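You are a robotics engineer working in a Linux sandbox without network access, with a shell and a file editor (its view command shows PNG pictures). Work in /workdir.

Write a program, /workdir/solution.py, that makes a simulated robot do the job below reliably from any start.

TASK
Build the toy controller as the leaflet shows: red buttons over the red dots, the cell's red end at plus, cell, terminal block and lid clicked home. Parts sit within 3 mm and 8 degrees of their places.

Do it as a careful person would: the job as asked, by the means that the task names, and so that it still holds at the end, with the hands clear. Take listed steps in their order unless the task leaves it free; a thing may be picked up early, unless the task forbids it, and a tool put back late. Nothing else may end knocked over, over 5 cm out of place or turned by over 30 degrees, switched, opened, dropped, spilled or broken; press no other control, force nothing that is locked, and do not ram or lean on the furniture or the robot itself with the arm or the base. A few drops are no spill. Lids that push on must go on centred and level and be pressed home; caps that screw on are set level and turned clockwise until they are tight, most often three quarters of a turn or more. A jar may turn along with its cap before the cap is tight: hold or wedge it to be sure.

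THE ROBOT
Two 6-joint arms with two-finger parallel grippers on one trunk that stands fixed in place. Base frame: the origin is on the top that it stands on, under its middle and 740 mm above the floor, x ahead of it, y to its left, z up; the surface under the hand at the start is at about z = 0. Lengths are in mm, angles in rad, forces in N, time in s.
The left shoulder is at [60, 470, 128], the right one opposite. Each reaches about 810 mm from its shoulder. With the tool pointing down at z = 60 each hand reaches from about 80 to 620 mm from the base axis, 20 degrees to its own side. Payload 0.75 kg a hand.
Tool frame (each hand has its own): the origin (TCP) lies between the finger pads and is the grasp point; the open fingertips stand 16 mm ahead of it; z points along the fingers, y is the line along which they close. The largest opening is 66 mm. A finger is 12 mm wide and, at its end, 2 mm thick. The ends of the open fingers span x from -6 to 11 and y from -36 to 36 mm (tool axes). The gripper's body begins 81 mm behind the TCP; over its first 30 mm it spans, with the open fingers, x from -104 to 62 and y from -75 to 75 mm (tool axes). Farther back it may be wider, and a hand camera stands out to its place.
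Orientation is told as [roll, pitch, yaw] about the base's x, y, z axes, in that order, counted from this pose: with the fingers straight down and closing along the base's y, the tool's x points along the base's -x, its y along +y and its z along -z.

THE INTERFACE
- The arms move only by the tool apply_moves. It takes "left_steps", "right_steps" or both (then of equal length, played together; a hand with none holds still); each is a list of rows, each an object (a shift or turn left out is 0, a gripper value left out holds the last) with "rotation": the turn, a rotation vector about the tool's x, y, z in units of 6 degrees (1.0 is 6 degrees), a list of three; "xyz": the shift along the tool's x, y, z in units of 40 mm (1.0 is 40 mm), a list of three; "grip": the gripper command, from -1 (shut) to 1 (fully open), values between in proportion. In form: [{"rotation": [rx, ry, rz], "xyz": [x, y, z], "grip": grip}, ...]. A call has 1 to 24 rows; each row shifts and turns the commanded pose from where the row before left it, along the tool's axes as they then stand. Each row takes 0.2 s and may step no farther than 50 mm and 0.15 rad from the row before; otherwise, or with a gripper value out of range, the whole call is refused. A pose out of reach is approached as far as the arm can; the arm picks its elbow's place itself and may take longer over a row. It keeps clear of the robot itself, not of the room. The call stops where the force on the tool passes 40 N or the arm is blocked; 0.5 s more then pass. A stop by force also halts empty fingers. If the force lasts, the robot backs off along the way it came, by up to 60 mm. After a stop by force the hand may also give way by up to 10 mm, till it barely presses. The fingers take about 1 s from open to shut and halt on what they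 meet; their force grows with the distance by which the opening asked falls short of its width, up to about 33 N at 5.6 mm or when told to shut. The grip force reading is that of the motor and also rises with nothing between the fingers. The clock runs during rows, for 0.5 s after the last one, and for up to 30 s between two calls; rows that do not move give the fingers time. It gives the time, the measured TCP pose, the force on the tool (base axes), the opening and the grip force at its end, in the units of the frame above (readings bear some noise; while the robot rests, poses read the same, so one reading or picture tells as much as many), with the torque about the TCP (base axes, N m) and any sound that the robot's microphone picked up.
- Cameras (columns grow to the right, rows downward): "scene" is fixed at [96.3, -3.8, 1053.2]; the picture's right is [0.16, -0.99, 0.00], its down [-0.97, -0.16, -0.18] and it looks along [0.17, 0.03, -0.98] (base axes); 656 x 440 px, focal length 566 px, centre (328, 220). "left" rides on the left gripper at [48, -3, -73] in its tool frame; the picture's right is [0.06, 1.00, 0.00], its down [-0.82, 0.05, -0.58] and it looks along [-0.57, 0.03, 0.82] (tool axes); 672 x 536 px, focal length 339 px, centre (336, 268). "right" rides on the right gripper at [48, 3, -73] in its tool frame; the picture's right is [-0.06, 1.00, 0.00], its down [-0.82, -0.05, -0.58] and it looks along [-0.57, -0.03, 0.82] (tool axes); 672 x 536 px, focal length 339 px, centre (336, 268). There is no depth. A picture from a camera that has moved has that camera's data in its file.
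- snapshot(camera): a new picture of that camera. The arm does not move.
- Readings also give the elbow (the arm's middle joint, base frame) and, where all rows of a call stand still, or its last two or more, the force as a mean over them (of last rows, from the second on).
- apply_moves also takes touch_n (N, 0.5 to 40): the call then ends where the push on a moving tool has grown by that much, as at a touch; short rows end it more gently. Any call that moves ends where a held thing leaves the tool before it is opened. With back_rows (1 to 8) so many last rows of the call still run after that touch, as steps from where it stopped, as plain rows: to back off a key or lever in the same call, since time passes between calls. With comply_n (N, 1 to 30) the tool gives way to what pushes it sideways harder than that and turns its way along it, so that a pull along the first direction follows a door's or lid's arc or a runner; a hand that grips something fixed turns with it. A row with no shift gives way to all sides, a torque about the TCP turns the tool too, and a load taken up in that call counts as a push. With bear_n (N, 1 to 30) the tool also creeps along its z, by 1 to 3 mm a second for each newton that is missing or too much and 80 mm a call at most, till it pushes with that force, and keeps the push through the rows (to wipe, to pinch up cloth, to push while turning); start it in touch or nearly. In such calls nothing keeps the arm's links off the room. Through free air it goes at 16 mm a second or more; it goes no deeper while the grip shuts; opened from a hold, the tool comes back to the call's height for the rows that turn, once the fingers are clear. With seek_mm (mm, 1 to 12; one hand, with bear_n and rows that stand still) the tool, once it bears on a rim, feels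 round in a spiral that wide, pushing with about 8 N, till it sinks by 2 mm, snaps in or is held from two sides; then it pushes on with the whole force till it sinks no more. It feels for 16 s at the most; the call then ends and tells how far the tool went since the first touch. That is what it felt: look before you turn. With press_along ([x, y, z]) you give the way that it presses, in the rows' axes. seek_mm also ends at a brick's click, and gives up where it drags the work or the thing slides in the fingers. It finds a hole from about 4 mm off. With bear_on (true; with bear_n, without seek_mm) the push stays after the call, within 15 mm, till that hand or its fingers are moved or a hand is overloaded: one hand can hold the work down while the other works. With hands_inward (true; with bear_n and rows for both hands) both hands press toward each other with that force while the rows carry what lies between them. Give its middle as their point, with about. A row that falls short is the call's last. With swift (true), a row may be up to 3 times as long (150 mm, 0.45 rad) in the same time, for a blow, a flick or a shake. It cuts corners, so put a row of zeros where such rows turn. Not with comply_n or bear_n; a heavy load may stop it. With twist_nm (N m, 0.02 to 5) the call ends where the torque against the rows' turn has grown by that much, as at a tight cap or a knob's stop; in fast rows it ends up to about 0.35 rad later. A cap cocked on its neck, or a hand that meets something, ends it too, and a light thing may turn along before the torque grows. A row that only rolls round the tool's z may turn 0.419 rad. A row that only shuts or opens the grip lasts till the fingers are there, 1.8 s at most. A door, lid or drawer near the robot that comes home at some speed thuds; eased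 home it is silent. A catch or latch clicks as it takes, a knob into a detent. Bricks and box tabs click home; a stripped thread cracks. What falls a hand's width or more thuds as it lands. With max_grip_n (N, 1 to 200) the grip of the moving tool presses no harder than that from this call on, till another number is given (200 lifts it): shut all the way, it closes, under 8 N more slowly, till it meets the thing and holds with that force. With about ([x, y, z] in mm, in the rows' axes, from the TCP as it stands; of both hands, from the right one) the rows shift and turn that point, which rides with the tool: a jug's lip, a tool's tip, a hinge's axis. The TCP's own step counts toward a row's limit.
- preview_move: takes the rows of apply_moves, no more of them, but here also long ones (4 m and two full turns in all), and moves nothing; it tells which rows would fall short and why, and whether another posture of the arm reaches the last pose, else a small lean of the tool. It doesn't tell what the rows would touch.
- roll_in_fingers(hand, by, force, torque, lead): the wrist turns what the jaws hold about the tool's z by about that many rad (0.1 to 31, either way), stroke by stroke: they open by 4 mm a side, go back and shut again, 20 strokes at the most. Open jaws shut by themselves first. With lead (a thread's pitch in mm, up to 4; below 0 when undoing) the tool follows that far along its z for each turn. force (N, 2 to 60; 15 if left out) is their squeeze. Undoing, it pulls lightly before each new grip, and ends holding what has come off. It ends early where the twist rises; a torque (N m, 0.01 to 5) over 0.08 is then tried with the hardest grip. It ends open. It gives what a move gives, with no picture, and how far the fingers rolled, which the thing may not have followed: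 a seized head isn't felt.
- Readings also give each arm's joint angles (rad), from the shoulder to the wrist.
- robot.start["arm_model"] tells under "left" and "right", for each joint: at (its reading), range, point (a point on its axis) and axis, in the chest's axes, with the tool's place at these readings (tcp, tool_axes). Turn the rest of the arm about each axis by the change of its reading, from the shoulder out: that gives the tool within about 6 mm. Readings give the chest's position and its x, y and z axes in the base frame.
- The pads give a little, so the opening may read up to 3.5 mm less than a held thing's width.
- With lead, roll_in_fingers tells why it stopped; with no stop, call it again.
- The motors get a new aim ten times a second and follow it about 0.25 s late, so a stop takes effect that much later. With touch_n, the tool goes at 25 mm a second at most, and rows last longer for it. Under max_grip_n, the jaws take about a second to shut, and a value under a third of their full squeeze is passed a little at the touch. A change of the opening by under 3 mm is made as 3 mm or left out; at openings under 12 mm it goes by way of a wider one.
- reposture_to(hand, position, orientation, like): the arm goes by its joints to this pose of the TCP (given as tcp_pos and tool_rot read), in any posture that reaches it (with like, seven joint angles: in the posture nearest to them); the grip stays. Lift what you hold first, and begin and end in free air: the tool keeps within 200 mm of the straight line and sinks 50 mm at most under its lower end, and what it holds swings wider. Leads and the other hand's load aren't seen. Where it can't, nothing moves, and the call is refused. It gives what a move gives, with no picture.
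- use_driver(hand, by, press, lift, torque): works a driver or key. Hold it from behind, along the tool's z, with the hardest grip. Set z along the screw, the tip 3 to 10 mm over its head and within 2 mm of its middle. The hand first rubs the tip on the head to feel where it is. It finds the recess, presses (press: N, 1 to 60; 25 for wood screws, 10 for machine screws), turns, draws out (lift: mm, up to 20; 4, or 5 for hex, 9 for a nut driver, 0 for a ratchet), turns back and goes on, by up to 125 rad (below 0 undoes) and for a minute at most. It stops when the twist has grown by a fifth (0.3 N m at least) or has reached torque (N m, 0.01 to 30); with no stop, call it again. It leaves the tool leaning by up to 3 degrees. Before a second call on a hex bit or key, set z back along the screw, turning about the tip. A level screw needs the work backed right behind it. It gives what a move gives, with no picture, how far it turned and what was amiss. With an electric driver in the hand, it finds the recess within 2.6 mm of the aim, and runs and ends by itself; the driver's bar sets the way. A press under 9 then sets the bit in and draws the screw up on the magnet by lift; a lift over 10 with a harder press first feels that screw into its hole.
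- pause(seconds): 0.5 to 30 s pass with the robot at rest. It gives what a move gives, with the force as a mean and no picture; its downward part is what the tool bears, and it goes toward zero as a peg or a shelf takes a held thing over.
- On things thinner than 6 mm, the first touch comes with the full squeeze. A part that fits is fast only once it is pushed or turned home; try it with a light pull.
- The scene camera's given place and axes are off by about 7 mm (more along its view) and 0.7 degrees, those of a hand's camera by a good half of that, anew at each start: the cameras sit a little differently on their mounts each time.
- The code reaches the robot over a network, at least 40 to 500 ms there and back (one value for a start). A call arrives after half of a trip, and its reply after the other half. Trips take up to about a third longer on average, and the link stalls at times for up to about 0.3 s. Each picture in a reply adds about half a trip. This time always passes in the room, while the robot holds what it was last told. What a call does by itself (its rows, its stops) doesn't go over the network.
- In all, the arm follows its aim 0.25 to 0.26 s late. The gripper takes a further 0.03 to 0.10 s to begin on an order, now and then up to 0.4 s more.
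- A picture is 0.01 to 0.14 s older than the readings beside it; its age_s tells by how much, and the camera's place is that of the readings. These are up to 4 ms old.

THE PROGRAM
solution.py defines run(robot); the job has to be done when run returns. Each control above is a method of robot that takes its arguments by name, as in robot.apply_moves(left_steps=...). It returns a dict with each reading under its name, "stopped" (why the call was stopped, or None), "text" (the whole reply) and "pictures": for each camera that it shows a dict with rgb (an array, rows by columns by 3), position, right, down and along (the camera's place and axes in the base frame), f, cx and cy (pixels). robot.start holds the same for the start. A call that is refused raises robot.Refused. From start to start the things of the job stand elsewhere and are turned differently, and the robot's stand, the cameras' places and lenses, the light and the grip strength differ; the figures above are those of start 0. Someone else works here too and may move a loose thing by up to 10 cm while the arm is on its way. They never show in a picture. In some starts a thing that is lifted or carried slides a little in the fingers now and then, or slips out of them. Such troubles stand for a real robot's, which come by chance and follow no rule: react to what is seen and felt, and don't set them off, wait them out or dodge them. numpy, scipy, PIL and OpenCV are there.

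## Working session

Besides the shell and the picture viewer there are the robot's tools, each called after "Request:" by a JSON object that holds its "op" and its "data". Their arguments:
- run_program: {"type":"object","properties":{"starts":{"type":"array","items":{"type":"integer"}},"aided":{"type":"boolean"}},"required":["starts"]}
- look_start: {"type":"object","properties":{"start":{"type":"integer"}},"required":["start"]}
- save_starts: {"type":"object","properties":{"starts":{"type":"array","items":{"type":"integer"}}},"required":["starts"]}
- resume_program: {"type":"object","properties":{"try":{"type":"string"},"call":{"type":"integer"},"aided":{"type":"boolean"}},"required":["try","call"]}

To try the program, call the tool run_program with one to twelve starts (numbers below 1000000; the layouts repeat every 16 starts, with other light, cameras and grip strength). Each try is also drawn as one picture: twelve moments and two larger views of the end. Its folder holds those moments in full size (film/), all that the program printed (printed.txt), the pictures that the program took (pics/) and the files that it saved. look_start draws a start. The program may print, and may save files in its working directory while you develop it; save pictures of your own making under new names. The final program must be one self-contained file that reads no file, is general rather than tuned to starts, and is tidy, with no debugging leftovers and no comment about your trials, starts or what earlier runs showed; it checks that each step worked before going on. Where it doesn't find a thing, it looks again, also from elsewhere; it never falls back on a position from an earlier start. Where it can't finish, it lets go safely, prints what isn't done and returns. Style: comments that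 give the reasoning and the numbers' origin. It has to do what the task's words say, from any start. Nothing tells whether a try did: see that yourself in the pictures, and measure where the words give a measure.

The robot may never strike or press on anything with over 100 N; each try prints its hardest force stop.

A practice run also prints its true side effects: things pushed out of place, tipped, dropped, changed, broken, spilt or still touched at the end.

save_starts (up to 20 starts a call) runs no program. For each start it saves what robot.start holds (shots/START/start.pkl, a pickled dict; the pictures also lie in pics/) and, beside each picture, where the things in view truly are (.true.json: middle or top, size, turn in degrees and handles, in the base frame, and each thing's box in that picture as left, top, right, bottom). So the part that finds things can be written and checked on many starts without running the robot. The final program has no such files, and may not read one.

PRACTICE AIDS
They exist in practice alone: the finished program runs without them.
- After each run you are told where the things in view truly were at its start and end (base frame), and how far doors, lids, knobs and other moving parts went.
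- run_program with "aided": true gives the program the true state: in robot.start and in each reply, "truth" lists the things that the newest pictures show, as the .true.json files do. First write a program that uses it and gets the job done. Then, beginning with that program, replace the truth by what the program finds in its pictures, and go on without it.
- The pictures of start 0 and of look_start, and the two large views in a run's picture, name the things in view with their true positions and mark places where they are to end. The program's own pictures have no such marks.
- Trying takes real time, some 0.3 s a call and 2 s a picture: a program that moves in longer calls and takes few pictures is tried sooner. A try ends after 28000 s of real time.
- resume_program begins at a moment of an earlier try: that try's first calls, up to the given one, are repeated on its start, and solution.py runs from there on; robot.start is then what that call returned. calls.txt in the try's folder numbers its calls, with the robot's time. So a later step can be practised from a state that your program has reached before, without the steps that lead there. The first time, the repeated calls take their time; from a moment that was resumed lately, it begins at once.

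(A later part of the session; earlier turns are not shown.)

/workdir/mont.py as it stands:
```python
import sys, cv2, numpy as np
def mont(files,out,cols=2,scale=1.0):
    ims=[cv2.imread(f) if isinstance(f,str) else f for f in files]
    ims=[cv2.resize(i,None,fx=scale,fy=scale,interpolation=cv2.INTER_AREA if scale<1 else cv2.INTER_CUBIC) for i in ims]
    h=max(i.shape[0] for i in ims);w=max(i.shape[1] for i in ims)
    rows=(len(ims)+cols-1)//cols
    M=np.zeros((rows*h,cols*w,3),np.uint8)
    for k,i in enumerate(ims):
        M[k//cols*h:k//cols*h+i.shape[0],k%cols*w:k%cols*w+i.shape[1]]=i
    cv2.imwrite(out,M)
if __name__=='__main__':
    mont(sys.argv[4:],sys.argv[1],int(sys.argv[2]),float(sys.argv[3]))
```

View /workdir/v/a.png

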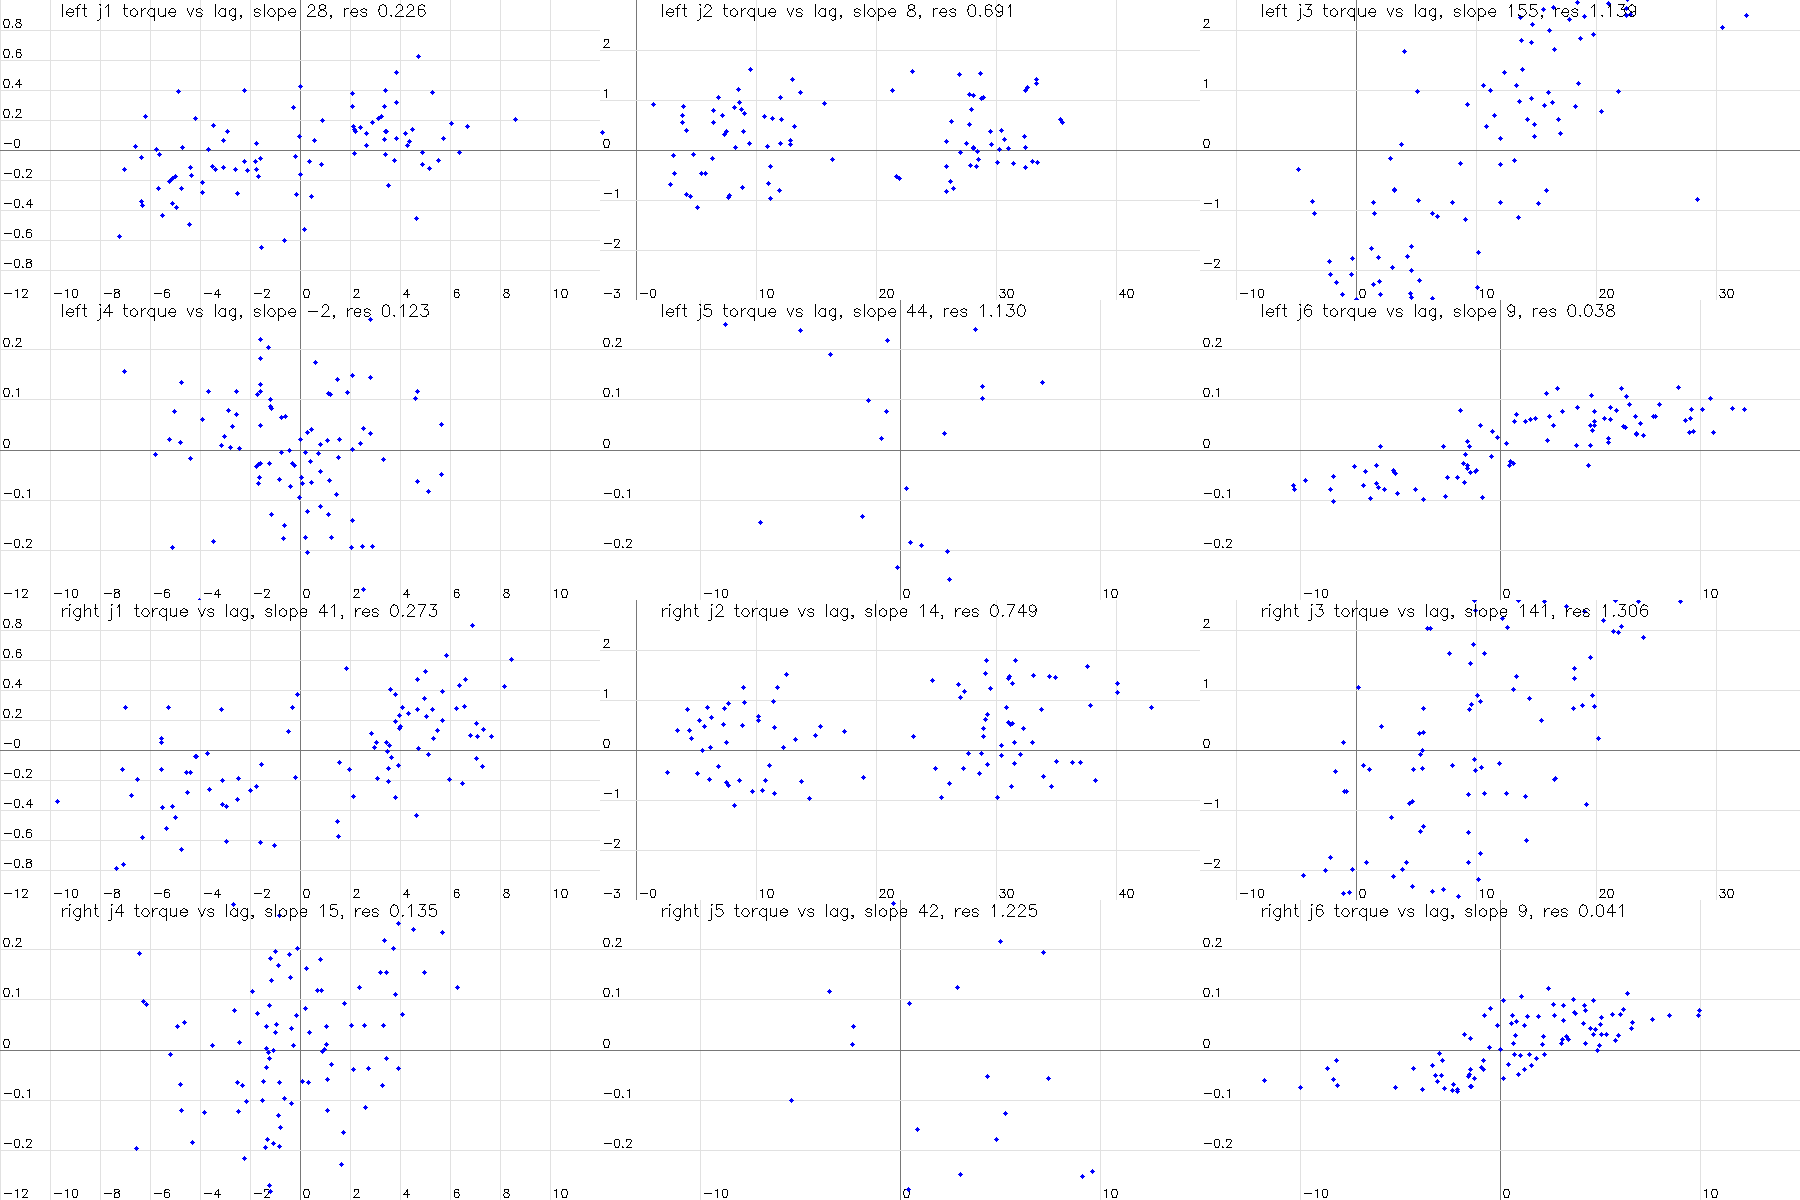

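```bash
cd /workdir && ls && ls src dev && wc -l src/*.py dev/*.py && cat build.py lib0.py
```

```text
D_left.pkl
D_right.pkl
V0.pkl
X.pkl
base_x.py
build.py
dev
dims.py
grid.py
kin.py
lib0.py
mont.py
ortho.py
pics
rc.py
runs
shots
solution.py
src
start0
steps.pkl
t1.py
t10.py
t11.py
t12.py
t13.py
t14.py
t15.py
t2.py
t3.py
t4.py
t5.py
t6.out
t6.py
t7.py
t8.py
t9.py
v
xlib.py
dev:
creep.py
logger.py
survey.py

src:
a_geometry.py
b_shapes.py
c_render.py
d_calibration.py
e_arm.py
  123 src/a_geometry.py
  148 src/b_shapes.py
  244 src/c_render.py
  124 src/d_calibration.py
  151 src/e_arm.py
   25 dev/creep.py
   13 dev/logger.py
   89 dev/survey.py
  917 total
import sys,glob
parts=sorted(glob.glob('/workdir/src/[a-y]_*.py'))
text=''.join(open(p).read() for p in parts)
for extra in sys.argv[1:]: text+='\n\n'+open(extra).read()
open('/workdir/solution.py','w').write(text)
compile(text,'solution.py','exec');print(len(text.split('\n')),'lines')
import pickle,time,glob,json,sys,os
for _n in sorted(glob.glob('/workdir/src/[a-y]_*.py')): exec(compile(open(_n).read(),_n,'exec'))
from mont import mont
np.set_printoptions(suppress=True,linewidth=200,precision=2)
def outline(im,model,M,s,win,col=(0,255,0)):
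    sh=render(model,M,win,s)[0];e=(sh!=np.roll(sh,1,0))|(sh!=np.roll(sh,1,1));im[e]=col;return im
def zoom(rgb,win,s,gain=None):
    c=crop(rgb,win).astype(np.float32);g=gain or 235/np.percentile(c,99)
    return cv2.resize(np.clip(c*g,0,255).astype(np.uint8)[...,::-1].copy(),None,fx=s,fy=s,interpolation=cv2.INTER_CUBIC)
def scatter(series,xl,yl,title='',size=(600,420)):
    im=np.full((size[1],size[0],3),255,np.uint8)
    P=lambda x,y:(int((x-xl[0])/(xl[1]-xl[0])*size[0]),int((yl[1]-y)/(yl[1]-yl[0])*size[1]))
    for lim,hor in((xl,0),(yl,1)):
        st=10**np.floor(np.log10((lim[1]-lim[0])/2.5));st*=2 if (lim[1]-lim[0])/st>12 else 1
        for v in np.arange(np.ceil(lim[0]/st)*st,lim[1],st):
            a,b=(P(xl[0],v),P(xl[1],v)) if hor else (P(v,yl[0]),P(v,yl[1]));cv2.line(im,a,b,(120,)*3 if abs(v)<1e-9 else (225,)*3);cv2.putText(im,'%g'%round(v,6),(a[0]+2,a[1]-3),0,.4,(0,0,0))
    for x,y,c,m in series:
        for a,b in zip(x,y):
            if np.isfinite(a+b): cv2.circle(im,P(a,b),2,c,-1) if m=='.' else cv2.drawMarker(im,P(a,b),c,cv2.MARKER_TILTED_CROSS,7)
    cv2.putText(im,title,(60,16),0,.55,(0,0,0));return im
```

```bash
cd /workdir && cat src/a_geometry.py src/b_shapes.py
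```

```text
"""Builds the toy controller: cell, terminal block, eight switches, lid, eight key pads.

Everything is reckoned in the frame of the mat: origin on the table under the middle of the
controller's housing, X to the robot's right, Y away from it, Z up; mm and rad.
"""
import itertools

import cv2
import numpy as np
from scipy.spatial import ConvexHull
from scipy.spatial.transform import Rotation


# ----------------------------------------------------------------------------- poses

def rot(vector):
    return Rotation.from_rotvec(vector).as_matrix()


def rotvec(matrix):
    return Rotation.from_matrix(matrix).as_rotvec()


def rx(a):
    c, s = np.cos(a), np.sin(a)
    return np.array([[1, 0, 0], [0, c, -s], [0, s, c]])


def ry(a):
    c, s = np.cos(a), np.sin(a)
    return np.array([[c, 0, s], [0, 1, 0], [-s, 0, c]])


def rz(a):
    c, s = np.cos(a), np.sin(a)
    return np.array([[c, -s, 0], [s, c, 0], [0, 0, 1]])


def pose(place=(0, 0, 0), axes=np.eye(3)):
    result = np.eye(4)
    result[:3, :3], result[:3, 3] = axes, place
    return result


def inverse(T):
    return pose(-T[:3, :3].T @ T[:3, 3], T[:3, :3].T)


def apply(T, points):
    return np.asarray(points) @ T[:3, :3].T + T[:3, 3]


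def shifted(T, by):
    return pose(T[:3, 3] + by, T[:3, :3])


def nudged(T, step):
    """T moved by step[:3] and turned about its own origin by step[3:], in the outer axes."""
    return pose(T[:3, 3] + step[:3], rot(step[3:]) @ T[:3, :3])


def difference(a, b):
    """The step that nudges b onto a."""
    return np.r_[a[:3, 3] - b[:3, 3], rotvec(a[:3, :3] @ b[:3, :3].T)]


def norm(vector, axis=-1):
    return np.linalg.norm(vector, axis=axis)


UP = np.array([0, 0, 1.0])
DEG = np.pi / 180


# ----------------------------------------------------------------------------- the arms' build

# Shoulders, link lengths and joint ranges are those of robot.start["arm_model"]. The left arm
# counts its three roll joints the other way round; here both are counted like the right one.
SHOULDER = {"left": np.array([60, 470, 128.0]), "right": np.array([60, -470, 128.0])}
JOINT_SIGN = {"left": np.array([-1, 1, 1, -1, 1, -1]), "right": np.ones(6)}
UPPER_ARM, FOREARM, HAND = np.array([59.55, 0, 300]), 300.0, 199.8
# The elbow is straight at 0.2 rad and the wrist at 0; both are kept bent.
JOINT_LOW = np.array([-3.0, -1.75, 0.42, -3.0, 0.15, -3.0])
JOINT_HIGH = np.array([3.0, 1.17, 3.05, 3.0, 2.14, 3.0])
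FINGERS_DOWN = np.diag([-1.0, 1, -1])


def chain(side, q):
    """The tool's pose in the robot's frame, with each joint's axis and a point on it."""
    shoulder, waist = SHOULDER[side], rz(q[0])
    upper = waist @ ry(q[1])
    elbow, fore = shoulder + upper @ UPPER_ARM, upper @ ry(q[2])
    wrist, rolled = elbow + FOREARM * fore[:, 2], fore @ rz(q[3])
    tool = rolled @ ry(q[4]) @ rz(q[5])
    axes = np.array([UP, waist[:, 1], waist[:, 1], fore[:, 2], rolled[:, 1], tool[:, 2]])
    return pose(wrist + HAND * tool[:, 2], tool), axes, np.array([shoulder] * 2 + [elbow] + [wrist] * 3)


def solve_joints(side, T):
    """Elbow-up joint angles for tool poses (..., 4, 4) in the robot's frame; NaN out of reach."""
    x, y, z = np.moveaxis(T[..., :3, 3] - HAND * T[..., :3, 2] - SHOULDER[side], -1, 0)
    waist, out = np.arctan2(y, x), np.hypot(x, y)
    upper, crank = norm(UPPER_ARM), np.arctan2(UPPER_ARM[0], UPPER_ARM[2])
    cosine = (out ** 2 + z ** 2 - upper ** 2 - FOREARM ** 2) / (2 * upper * FOREARM)
    bend = np.arccos(np.where(abs(cosine) <= 1, cosine, np.nan))
    lift = np.arctan2(out, z) - np.arctan2(FOREARM * np.sin(bend), upper + FOREARM * np.cos(bend))
    cw, sw, ce, se = np.cos(waist), np.sin(waist), np.cos(lift + bend), np.sin(lift + bend)
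    fore = np.stack([np.stack([cw * ce, sw * ce, -se], -1), np.stack([-sw, cw, 0 * cw], -1),
                     np.stack([cw * se, sw * se, ce], -1)], -2)
    M = fore @ T[..., :3, :3]
    return np.stack([waist, lift - crank, bend + crank, np.arctan2(M[..., 1, 2], M[..., 0, 2]),
                     np.arccos(np.clip(M[..., 2, 2], -1, 1)), np.arctan2(M[..., 2, 1], -M[..., 2, 0])], -1)


def joint_loads(side, q):
    """Rough torque of the arm's own weight on each joint (N m), for links of 0.8, 0.7 and 0.9 kg."""
    tool, axes, at = chain(side, q)
    loads = np.zeros(6)
    for middle, mass, n in (((at[1] + at[2]) / 2, 0.8, 2), ((at[2] + at[3]) / 2, 0.7, 3),
                            (at[3] + 90 * tool[:3, 2], 0.9, 6)):
        lever = (middle - at[:n]) / 1000
        loads[:n] += 9.81 * mass * (axes[:n, 1] * lever[:, 0] - axes[:n, 0] * lever[:, 1])
    return loads


# ----------------------------------------------------------------------------- shapes
# A shape is a list of flat faces (corners, outward normal, material). All sizes below were
# measured by matching renderings to hand-camera pictures, with the mat's grid as the scale.

def span(half, middle=0):
    return middle - half, middle + half


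def hull(material, points):
    points, faces = np.array(points, float), []
    for plane in np.unique(ConvexHull(points).equations.round(5) + 0.0, axis=0):
        corners = points[abs(points @ plane[:3] + plane[3]) < 5e-3]
        spokes = corners - corners.mean(0)
        order = np.argsort(np.arctan2(spokes @ np.cross(plane[:3], spokes[0]), spokes @ spokes[0]))
        faces.append((corners[order], plane[:3], material))
    return faces


def block(material, xs, ys, zs):
    return hull(material, list(itertools.product(xs, ys, zs)))


def ring(middle, radius, axis, n):
    t = np.arange(n) * 2 * np.pi / n
    return np.array(middle) + np.roll(np.c_[0 * t, radius * np.cos(t), radius * np.sin(t)], axis, 1)


def rod(material, middle, radius, axis, ends, n=20):
    return hull(material, np.vstack([ring(middle + np.eye(3)[axis] * end, radius, axis, n) for end in ends]))


def spot(material, middle, radius, axis, sign=1, n=10):
    """A round mark on a face whose normal is +-axis."""
    return [(ring(middle, radius, axis, n)[::sign], sign * np.eye(3)[axis], material)]


def moved(faces, T):
    return [(apply(T, corners), T[:3, :3] @ normal, material) for corners, normal, material in faces]


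def socket(half_x, half_y, wall, bottom, top, lead, drop):
    """Four wooden walls round an opening, whose mouth widens by `lead` over its last `drop` mm."""
    faces = []
    for k in range(4):
        along, inner = (half_x + wall, half_y) if k % 2 == 0 else (half_y + wall, half_x)
        section = [(inner, bottom), (inner + wall, bottom), (inner + wall, top), (inner + lead, top),
                   (inner, top - drop)]
        side = hull("wood", [(x, y, z) for x in span(along) for y, z in section])
        faces += moved(side, pose(axes=rz(k * np.pi / 2)))
    return faces


class Model:
    """A shape made ready for rendering. Faces of one material and direction share one shade."""

    def __init__(self, faces):
        most = max(len(face[0]) for face in faces)
        self.faces = faces
        self.corners = np.array([np.vstack([c] + [c[-1:]] * (most - len(c))) for c, _, _ in faces])
        self.points = np.unique(self.corners.reshape(-1, 3).round(2), axis=0)
        self.normals = np.array([normal for _, normal, _ in faces])
        self.offsets = (self.normals * self.corners[:, 0]).sum(1)
        keys = [(material, *np.round(normal * 2.2).astype(int)) for _, normal, material in faces]
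        shades = sorted(set(keys))
        self.shade = np.array([shades.index(key) + 1 for key in keys])
        self.materials = [None] + [key[0] for key in shades]


MAT_TOP, FLOOR, POCKET_TOP = 11.0, 14.0, 20.0
MAT_X, MAT_Y = span(330), (-75, 215)
GRID_PITCH = 20.0
# The eight arms of the two crosses, left cross first; each frame's x points away from its cross.
ARMS_OF_CROSSES = [pose([x, 0, 0], rz(k * np.pi / 2)) for x in (-58, 58) for k in range(4)]
DOTS = np.array([apply(arm, [30, 0, FLOOR]) for arm in ARMS_OF_CROSSES])
STANDS = [pose([165 + 45 * k, y, 0]) for y in (-15, 55) for k in range(4)]


def housing_faces():
    faces = moved(socket(11.25, 5.8, 2.15, FLOOR, 19, 1, 1.6), pose([0, 24, 0]))
    for arm, dot in zip(ARMS_OF_CROSSES, DOTS):
        faces += moved(socket(14.25, 5.25, 2.15, FLOOR, POCKET_TOP, 1, 1.6), arm @ pose([23, 0, 0]))
        faces += spot("red", dot + 0.3 * UP, 3.05, 2, n=16)
    for s, colour in ((-1, "black"), (1, "red")):
        faces += block("wood", span(27.8), span(1, -24 + 8.4 * s), (FLOOR, 21))
        faces += block(colour, (28.4 * s, 37.7 * s), span(6.9, -24), (FLOOR, 24.8))
        contact = [(25.8, FLOOR), (28.4, FLOOR), (28.4, 24.8), (26.6, 24.8), (25.8, 23.6)]
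        faces += hull("metal", [(s * x, y, z) for y in span(6.9, -24) for x, z in contact])
    for xs, ys in ((span(3.5, 33.2), span(1, -24)), (span(1, 33.2), span(3.5, -24)),
                   (span(3.3, -33.2), span(1.6, -21.6))):
        faces += block("white", xs, ys, (24, 25))
    return faces


# Each part's frame is in the middle of its body, z up and x along its length as it is fitted.
def switch_faces():
    faces = block("black", span(13.9), span(4.85), span(7.9))
    faces += block("red", span(2.45, 7), span(2.2), (7, 10.5))
    for x in (-5, 1.5, 8):
        faces += block("metal", span(1.7, x), span(5.15), (-7.5, -3.6))
    for s in (-1, 1):
        faces += spot("brass", (11, 4.9 * s, 5), 1.6, 1, s) + spot("brass", (-11, 4.9 * s, -5), 1.6, 1, s)
    return faces


def terminal_faces():
    """Screws on top; the wire holes face -y, toward the wires in the housing."""
    faces = block("green", span(10.9), span(5.4), span(7.4))
    for x in (-7.5, -2.5, 2.5, 7.5):
        faces += block("metal", span(1.55, x), (-5.6, -5), (-2.2, 2))
        faces += spot("metal", (x, 0, 7.5), 2.1, 2)
    return faces


def pad_faces():
    return block("wood", span(11), span(6.5), span(4)) + block("wood", span(5), span(2), (-16, -3))


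def cell_faces():
    return rod("blue", (0, 0, 0), 7.05, 0, (-24.7, 14.8)) + rod("red", (0, 0, 0), 7.05, 0, (14.8, 24.7))


def lid_faces():
    """The knob and the collars of the slots; the plate is see-through. z = 0 is the plate's top."""
    faces = rod("white", (0, 0, 0), 10.9, 2, (0, 14.5), 24)
    for arm in ARMS_OF_CROSSES:
        faces += moved(socket(2.33, 5.35, 2.15, 0, 2.2, 1.2, 1.6), arm @ pose([30, 0, 0]))
    return faces


def finger_section(z):
    """(least x, greatest x, thickness) of a finger at the tool's z: it widens behind its tip."""
    back = TIP - z
    return -1.5 - 0.18 * back, 8.5 + 0.26 * back, 2 + 0.3 * back


def finger_faces(opening, length):
    faces = []
    for s in (-1, 1):
        sections = [(z, *finger_section(z)) for z in (TIP, TIP - length)]
        faces += hull("black", [(x, s * (opening / 2 + t), z) for z, x0, x1, thick in sections
                                for x in (x0, x1) for t in (0, thick)])
    return faces


TIP, TIP_MIDDLE, WIDE_OPEN = 15.8, 3.5, 66.0
HOUSING = Model(housing_faces())
```

```bash
cd /workdir && cat src/c_render.py
```

```text
# ----------------------------------------------------------------------------- pictures and rendering

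FOCAL, CENTRE, SIZE = 339.0, np.array([336.0, 268.0]), (672, 536)     # the hand cameras' lens


def blur(image, sigma):
    return cv2.GaussianBlur(image, (0, 0), sigma, borderType=cv2.BORDER_REPLICATE) if sigma else image


def grow(mask, by):
    return cv2.dilate(mask.astype(np.uint8), np.ones((2 * by + 1,) * 2, np.uint8)) > 0


def rays(pixels):
    return np.c_[(np.asarray(pixels) - CENTRE) / FOCAL, np.ones(len(pixels))]


def project(camera, points):
    local = apply(inverse(camera), points)
    return local[..., :2] / np.maximum(local[..., 2:], 1e-3) * FOCAL + CENTRE


def on_plane(camera, pixels, height):
    """Where these pixels' rays meet a level plane (very far off for rays that don't go down)."""
    directions = rays(pixels) @ camera[:3, :3].T
    return camera[:3, 3] + directions * ((height - camera[2, 3]) / np.minimum(directions[:, 2:], -1e-3))


def render(model, M, window=(0, 0, *SIZE), scale=1.0):
    """Shade number and 1/depth over a window of the picture, for the model at M in the camera's frame."""
    x0, y0, x1, y1 = window
    X, Y = ((((np.arange(round((b - a) * scale)) + 0.5) / scale + a - c) / FOCAL).astype(np.float32)
            for a, b, c in ((x0, x1, CENTRE[0]), (y0, y1, CENTRE[1])))
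    shades, nearness = np.zeros((len(Y), len(X)), np.uint8), np.zeros((len(Y), len(X)), np.float32)
    corners, normals = apply(M, model.corners), model.normals @ M[:3, :3].T
    offsets = model.offsets + normals @ M[:3, 3]
    front = np.nonzero((offsets < -1e-3) & (corners[..., 2].min(1) > 3))[0]
    corners, planes = corners[front], (normals[front] / offsets[front, None]).astype(np.float32)
    flat = corners[..., :2] / corners[..., 2:]
    columns = np.searchsorted(X, [flat[..., 0].min(1), flat[..., 0].max(1)])
    rows = np.searchsorted(Y, [flat[..., 1].min(1), flat[..., 1].max(1)])
    # Each edge bounds its face from the left or from the right; `cuts` is where, row by row.
    edges = np.cross(np.roll(corners, -1, 1), corners)
    slope = np.where(abs(edges[..., :1]) < 1e-6, 1e-6, edges[..., :1])
    cuts = -(edges[..., 1:2] * Y + edges[..., 2:] + 1e-3) / slope
    lefts, rights = np.where(slope > 0, cuts, -9).max(1), np.where(slope < 0, cuts, 9).min(1)
    for i in np.nonzero((columns[1] > columns[0]) & (rows[1] > rows[0]))[0]:
        u, v = slice(*columns[:, i]), slice(*rows[:, i])
        near = planes[i, 0] * X[u] + (planes[i, 1] * Y[v, None] + planes[i, 2])
        seen = (X[u] >= lefts[i, v, None]) & (X[u] <= rights[i, v, None]) & (near > nearness[v, u])
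        np.copyto(nearness[v, u], near, where=seen)
        shades[v, u][seen] = model.shade[front[i]]
    return shades, nearness


def window_round(camera, points, margin):
    local = apply(inverse(camera), points)
    pixels = project(camera, points)[local[:, 2] > 3]
    if not len(pixels):
        return None
    low, high = np.maximum(pixels.min(0) - margin, 0), np.minimum(pixels.max(0) + margin, SIZE)
    return (*low.astype(int), *high.astype(int)) if (high - low).min() > margin + 2 else None


def crop(image, window):
    return image[window[1]:window[3], window[0]:window[2]]


def imitate(model, where, view, soften):
    """Paints the model as the view's camera would see it, to be compared with the real picture.

    Nothing is assumed about the light: each shade gets the colour that suits the picture best, and
    the background is carried in from round the outline. Both pictures are blurred by `soften`.
    """
    window = window_round(view.camera, apply(where, model.points), 8 + 3 * soften)
    if window is None:
        return None
    shades, nearness = render(model, inverse(view.camera) @ where, window, 3)
    real, usable = crop(view.rgb, window), crop(view.usable, window)
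    present = np.nonzero(np.bincount(shades.ravel())[1:])[0] + 1
    if not len(present):
        return None
    sigma = np.hypot(0.7, soften)       # 0.7 px is the cameras' own blur
    cover = [cv2.resize((shades == k).view(np.uint8) * np.uint8(255), real.shape[1::-1],
                        interpolation=cv2.INTER_AREA).astype(np.float32) / 255 for k in present]
    outside = ((blur(sum(cover), 0.6 * sigma + 0.4) < 0.03) & usable).astype(np.float32)
    cover = np.stack([blur(c, sigma) for c in cover], -1)
    solid = cover.sum(-1)
    used = (solid > 0.02) & (blur(usable.astype(np.float32), sigma) > 0.97)
    if used.sum() < 30:
        return None
    known = np.dstack([real * outside[..., None], outside])
    known = blur(known, 2.5) + 0.02 * cv2.blur(known, (25, 25))
    behind = (1 - solid)[..., None] * known[..., :3] / (known[..., 3:] + 1e-9)
    real = blur(real, soften)
    A, wanted, weight = cover[used], (real - behind)[used], np.ones(used.sum(), np.float32)
    for _ in range(2):
        weighted = A * weight[:, None]
        colours = np.linalg.solve(weighted.T @ A + 0.3 * np.eye(len(present)),
                                  weighted.T @ wanted + 0.3 * wanted.sum(0) / A.sum()).astype(np.float32)
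        misfit = ((wanted - A @ colours) ** 2).sum(1)
        weight = 1 / (1 + misfit / (4 * np.median(misfit) + 1))
    return dict(real=real, painted=cover @ colours + behind, used=used, window=window, solid=solid,
                nearness=nearness[1::3, 1::3], shades=shades[1::3, 1::3])


def pull_of_view(model, where, view, soften):
    """Normal equations for the nudge of the model that makes its painting more like the picture."""
    shown = imitate(model, where, view, soften)
    if shown is None:
        return np.zeros((6, 6)), np.zeros(6)
    reach = 2 * int(2 * np.hypot(1, soften)) + 1
    nearness = cv2.dilate(shown["nearness"], np.ones((reach, reach), np.uint8))
    gx, gy = (cv2.Sobel(shown["painted"], -1, a, 1 - a, ksize=1) / 2 for a in (1, 0))
    contrast = (gx * gx + gy * gy).sum(-1)
    edge = shown["used"] & (nearness > 0) & (contrast > 0.5)
    if edge.sum() < 10:
        return np.zeros((6, 6)), np.zeros(6)
    ray = rays(np.argwhere(edge)[:, ::-1] + 0.5 + shown["window"][:2])
    near, axes = nearness[edge][:, None], view.camera[:3, :3]
    lever = apply(view.camera, ray / near) - where[:3, 3]
    J = 0
    for k, gradient in enumerate((gx, gy)):
        flow = (axes[:, k] - ray[:, k:k + 1] * axes[:, 2]) * FOCAL * near
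        J = J - gradient[edge][..., None] * np.c_[flow, np.cross(lever, flow)][:, None]
    error = (shown["real"] - shown["painted"])[edge]
    misfit = (error ** 2).sum(1)
    # Glare, shadows and stray things count little; neighbouring pixels are not independent.
    weight = 1 / (np.median(misfit) + 0.05 * contrast[edge] + 2 + misfit / 3) / (6 + 6 * soften ** 2)
    J = J.reshape(-1, 6)
    weighted = J.T * np.repeat(weight, 3)
    return weighted @ J, weighted @ error.ravel()


def fit(model, where, views, doubt, softens=(2, 2, 1, 1, 0, 0), expected=None):
    """Refines a model's pose on the views. `doubt` is how far it may stray from the expected pose.

    Returns the pose and its covariance.
    """
    expected = where if expected is None else expected
    prior = np.diag(1 / np.array(doubt, float) ** 2)
    for soften in softens:
        H, g = prior.copy(), prior @ difference(expected, where)
        for view in views:
            more_H, more_g = pull_of_view(model, where, view, soften)
            H, g = H + more_H, g + more_g
        # The colours adapt to a misplaced model and so damp each step; 1.25 makes up for it.
        where = nudged(where, 1.25 * np.linalg.solve(H, g))
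    return where, np.linalg.inv(H)


# ----------------------------------------------------------------------------- the mat's grid

def line_points(rgb, where):
    """Sub-pixel points on thin bright lines, with the lines' normals."""
    light = blur(np.log(rgb.sum(2) + 18), 1.3)
    gx, gy = cv2.Sobel(light, -1, 1, 0, ksize=1) / 2, cv2.Sobel(light, -1, 0, 1, ksize=1) / 2
    xx, yy = cv2.Sobel(light, -1, 2, 0, ksize=1), cv2.Sobel(light, -1, 0, 2, ksize=1)
    xy = cv2.Sobel(gx, -1, 0, 1, ksize=1) / 2
    strength = np.maximum(np.hypot((xx - yy) / 2, xy) - (xx + yy) / 2, 0)
    angle = np.arctan2(blur(-2 * xy * strength, 3), blur((yy - xx) * strength, 3)) / 2
    nx, ny = np.cos(angle), np.sin(angle)
    curve = xx * nx * nx + 2 * xy * nx * ny + yy * ny * ny
    peak = -(gx * nx + gy * ny) / np.minimum(curve, -1e-6)
    found = (curve < -0.007) & (abs(peak) < 0.55) & where
    _, labels, stats, _ = cv2.connectedComponentsWithStats(found.view(np.uint8))
    found &= stats[labels, cv2.CC_STAT_AREA] >= 12
    normals = np.c_[nx[found], ny[found]]
    return np.argwhere(found)[:, ::-1] + 0.5 + peak[found][:, None] * normals, normals


def settle_on_grid(camera, ray, family, widths):
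    """Moves the camera till the rays meet the nearest grid lines. Gives pose, misses (px), information."""
    across, n = np.eye(3)[family], np.arange(len(ray))
    for width in widths:
        direction = ray @ camera[:3, :3].T
        depth = (MAT_TOP - camera[2, 3]) / direction[:, 2]
        lever = direction * depth[:, None]
        miss = (lever[n, family] + camera[family, 3] + GRID_PITCH / 2) % GRID_PITCH - GRID_PITCH / 2
        slope = across - np.outer(direction[n, family] / direction[:, 2], UP)
        to_pixels = FOCAL / depth / norm((slope @ camera[:3, :3])[:, :2])
        J, miss = np.c_[slope, np.cross(lever, slope)] * to_pixels[:, None], miss * to_pixels
        weighted = J.T / (1 + (miss / width) ** 2) ** 2
        H = weighted @ J + np.diag([0.1] * 3 + [1e3] * 3)
        camera = nudged(camera, -np.linalg.solve(H, weighted @ miss))
    return camera, miss, H


def grid_guesses(camera, ray, planes):
    """Camera poses that suit the grid, for a reading that may be several degrees off."""
    for lean in itertools.product(np.arange(-3, 4) * 0.03, repeat=2):
        axes = rot([*lean, 0]) @ camera[:3, :3]
        normal = planes @ axes.T
        axes = rz(-np.angle(np.exp(4j * np.arctan2(normal[:, 1], normal[:, 0])).sum()) / 4) @ axes
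        normal, direction = planes @ axes.T, ray @ axes.T
        family = (abs(normal[:, 1]) > abs(normal[:, 0])).astype(int)
        # At the right height the lines of each family fall in step with the grid's pitch.
        heights = (camera[2, 3] - MAT_TOP) * np.exp(np.linspace(-0.15, 0.15, 31))
        turns = np.outer(heights, direction[np.arange(len(ray)), family] / -direction[:, 2]) / GRID_PITCH
        sums = np.array([np.exp(2j * np.pi * turns[:, family == k]).sum(1) for k in (0, 1)])
        best = np.argmax(abs(sums).sum(0))
        place = -np.angle(sums[:, best]) / (2 * np.pi) * GRID_PITCH
        place += np.round((camera[:2, 3] - place) / GRID_PITCH) * GRID_PITCH
        yield abs(sums[:, best]).sum(), pose([*place, heights[best] + MAT_TOP], axes)


def camera_from_grid(rgb, on_mat, camera, rough):
    """The camera's true pose (but for whole squares) and its covariance, or None."""
    pixels, normals = line_points(rgb, on_mat)
    near = norm(on_plane(camera, pixels, MAT_TOP) - camera[:3, 3]) < 2.5 * (camera[2, 3] - MAT_TOP)
    ray, normals = rays(pixels[near]), normals[near]
    if len(ray) < 200:
        return None
    planes = np.cross(ray, np.c_[-normals[:, 1], normals[:, 0], np.zeros(len(ray))])
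    guesses = [camera]
    if rough:
        few = slice(None, None, len(ray) // 300 + 1)
        guesses = [g for _, g in sorted(grid_guesses(camera, ray[few], planes[few]), key=lambda g: -g[0])[:4]]
    results = []
    for guess in guesses:
        normal = planes @ guess[:3, :3].T
        family = (abs(normal[:, 1]) > abs(normal[:, 0])).astype(int)
        results.append(settle_on_grid(guess, ray, family, (8, 5, 3, 2, 1, 0.7, 0.5, 0.5)))
    camera, miss, H = max(results, key=lambda result: (abs(result[1]) < 0.8).sum())
    if (abs(miss) < 0.8).mean() < 0.8:
        return None
    # Points along one line share their errors, so each counts as good to 1.5 px only.
    return camera, np.linalg.inv(H) * 1.5 ** 2


def bare_mat(rgb, usable, camera, slack):
    """Pixels that show the blue mat: the bluest wide stretch where the mat should be."""
    coarse = np.argwhere(np.ones((SIZE[1] // 4, SIZE[0] // 4)))[:, ::-1] * 4 + 2
    x, y, _ = on_plane(camera, coarse, MAT_TOP).T
    inside = (abs(x) < MAT_X[1] + slack) & (y > MAT_Y[0] - slack) & (y < MAT_Y[1] + slack)
    inside = np.kron(inside.reshape(SIZE[1] // 4, -1), np.ones((4, 4), bool)) & usable
    light = np.log(blur(rgb, 2) + 4)
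    blue, green = light[..., 2] - light[..., 0], light[..., 2] - light[..., 1]
    if inside.sum() < 3000:
        return np.zeros_like(usable)
    bluest = inside & (blue + green > np.percentile((blue + green)[inside], 80))
    return inside & (abs(blue - np.median(blue[bluest])) < 0.14) & (abs(green - np.median(green[bluest])) < 0.08)
```

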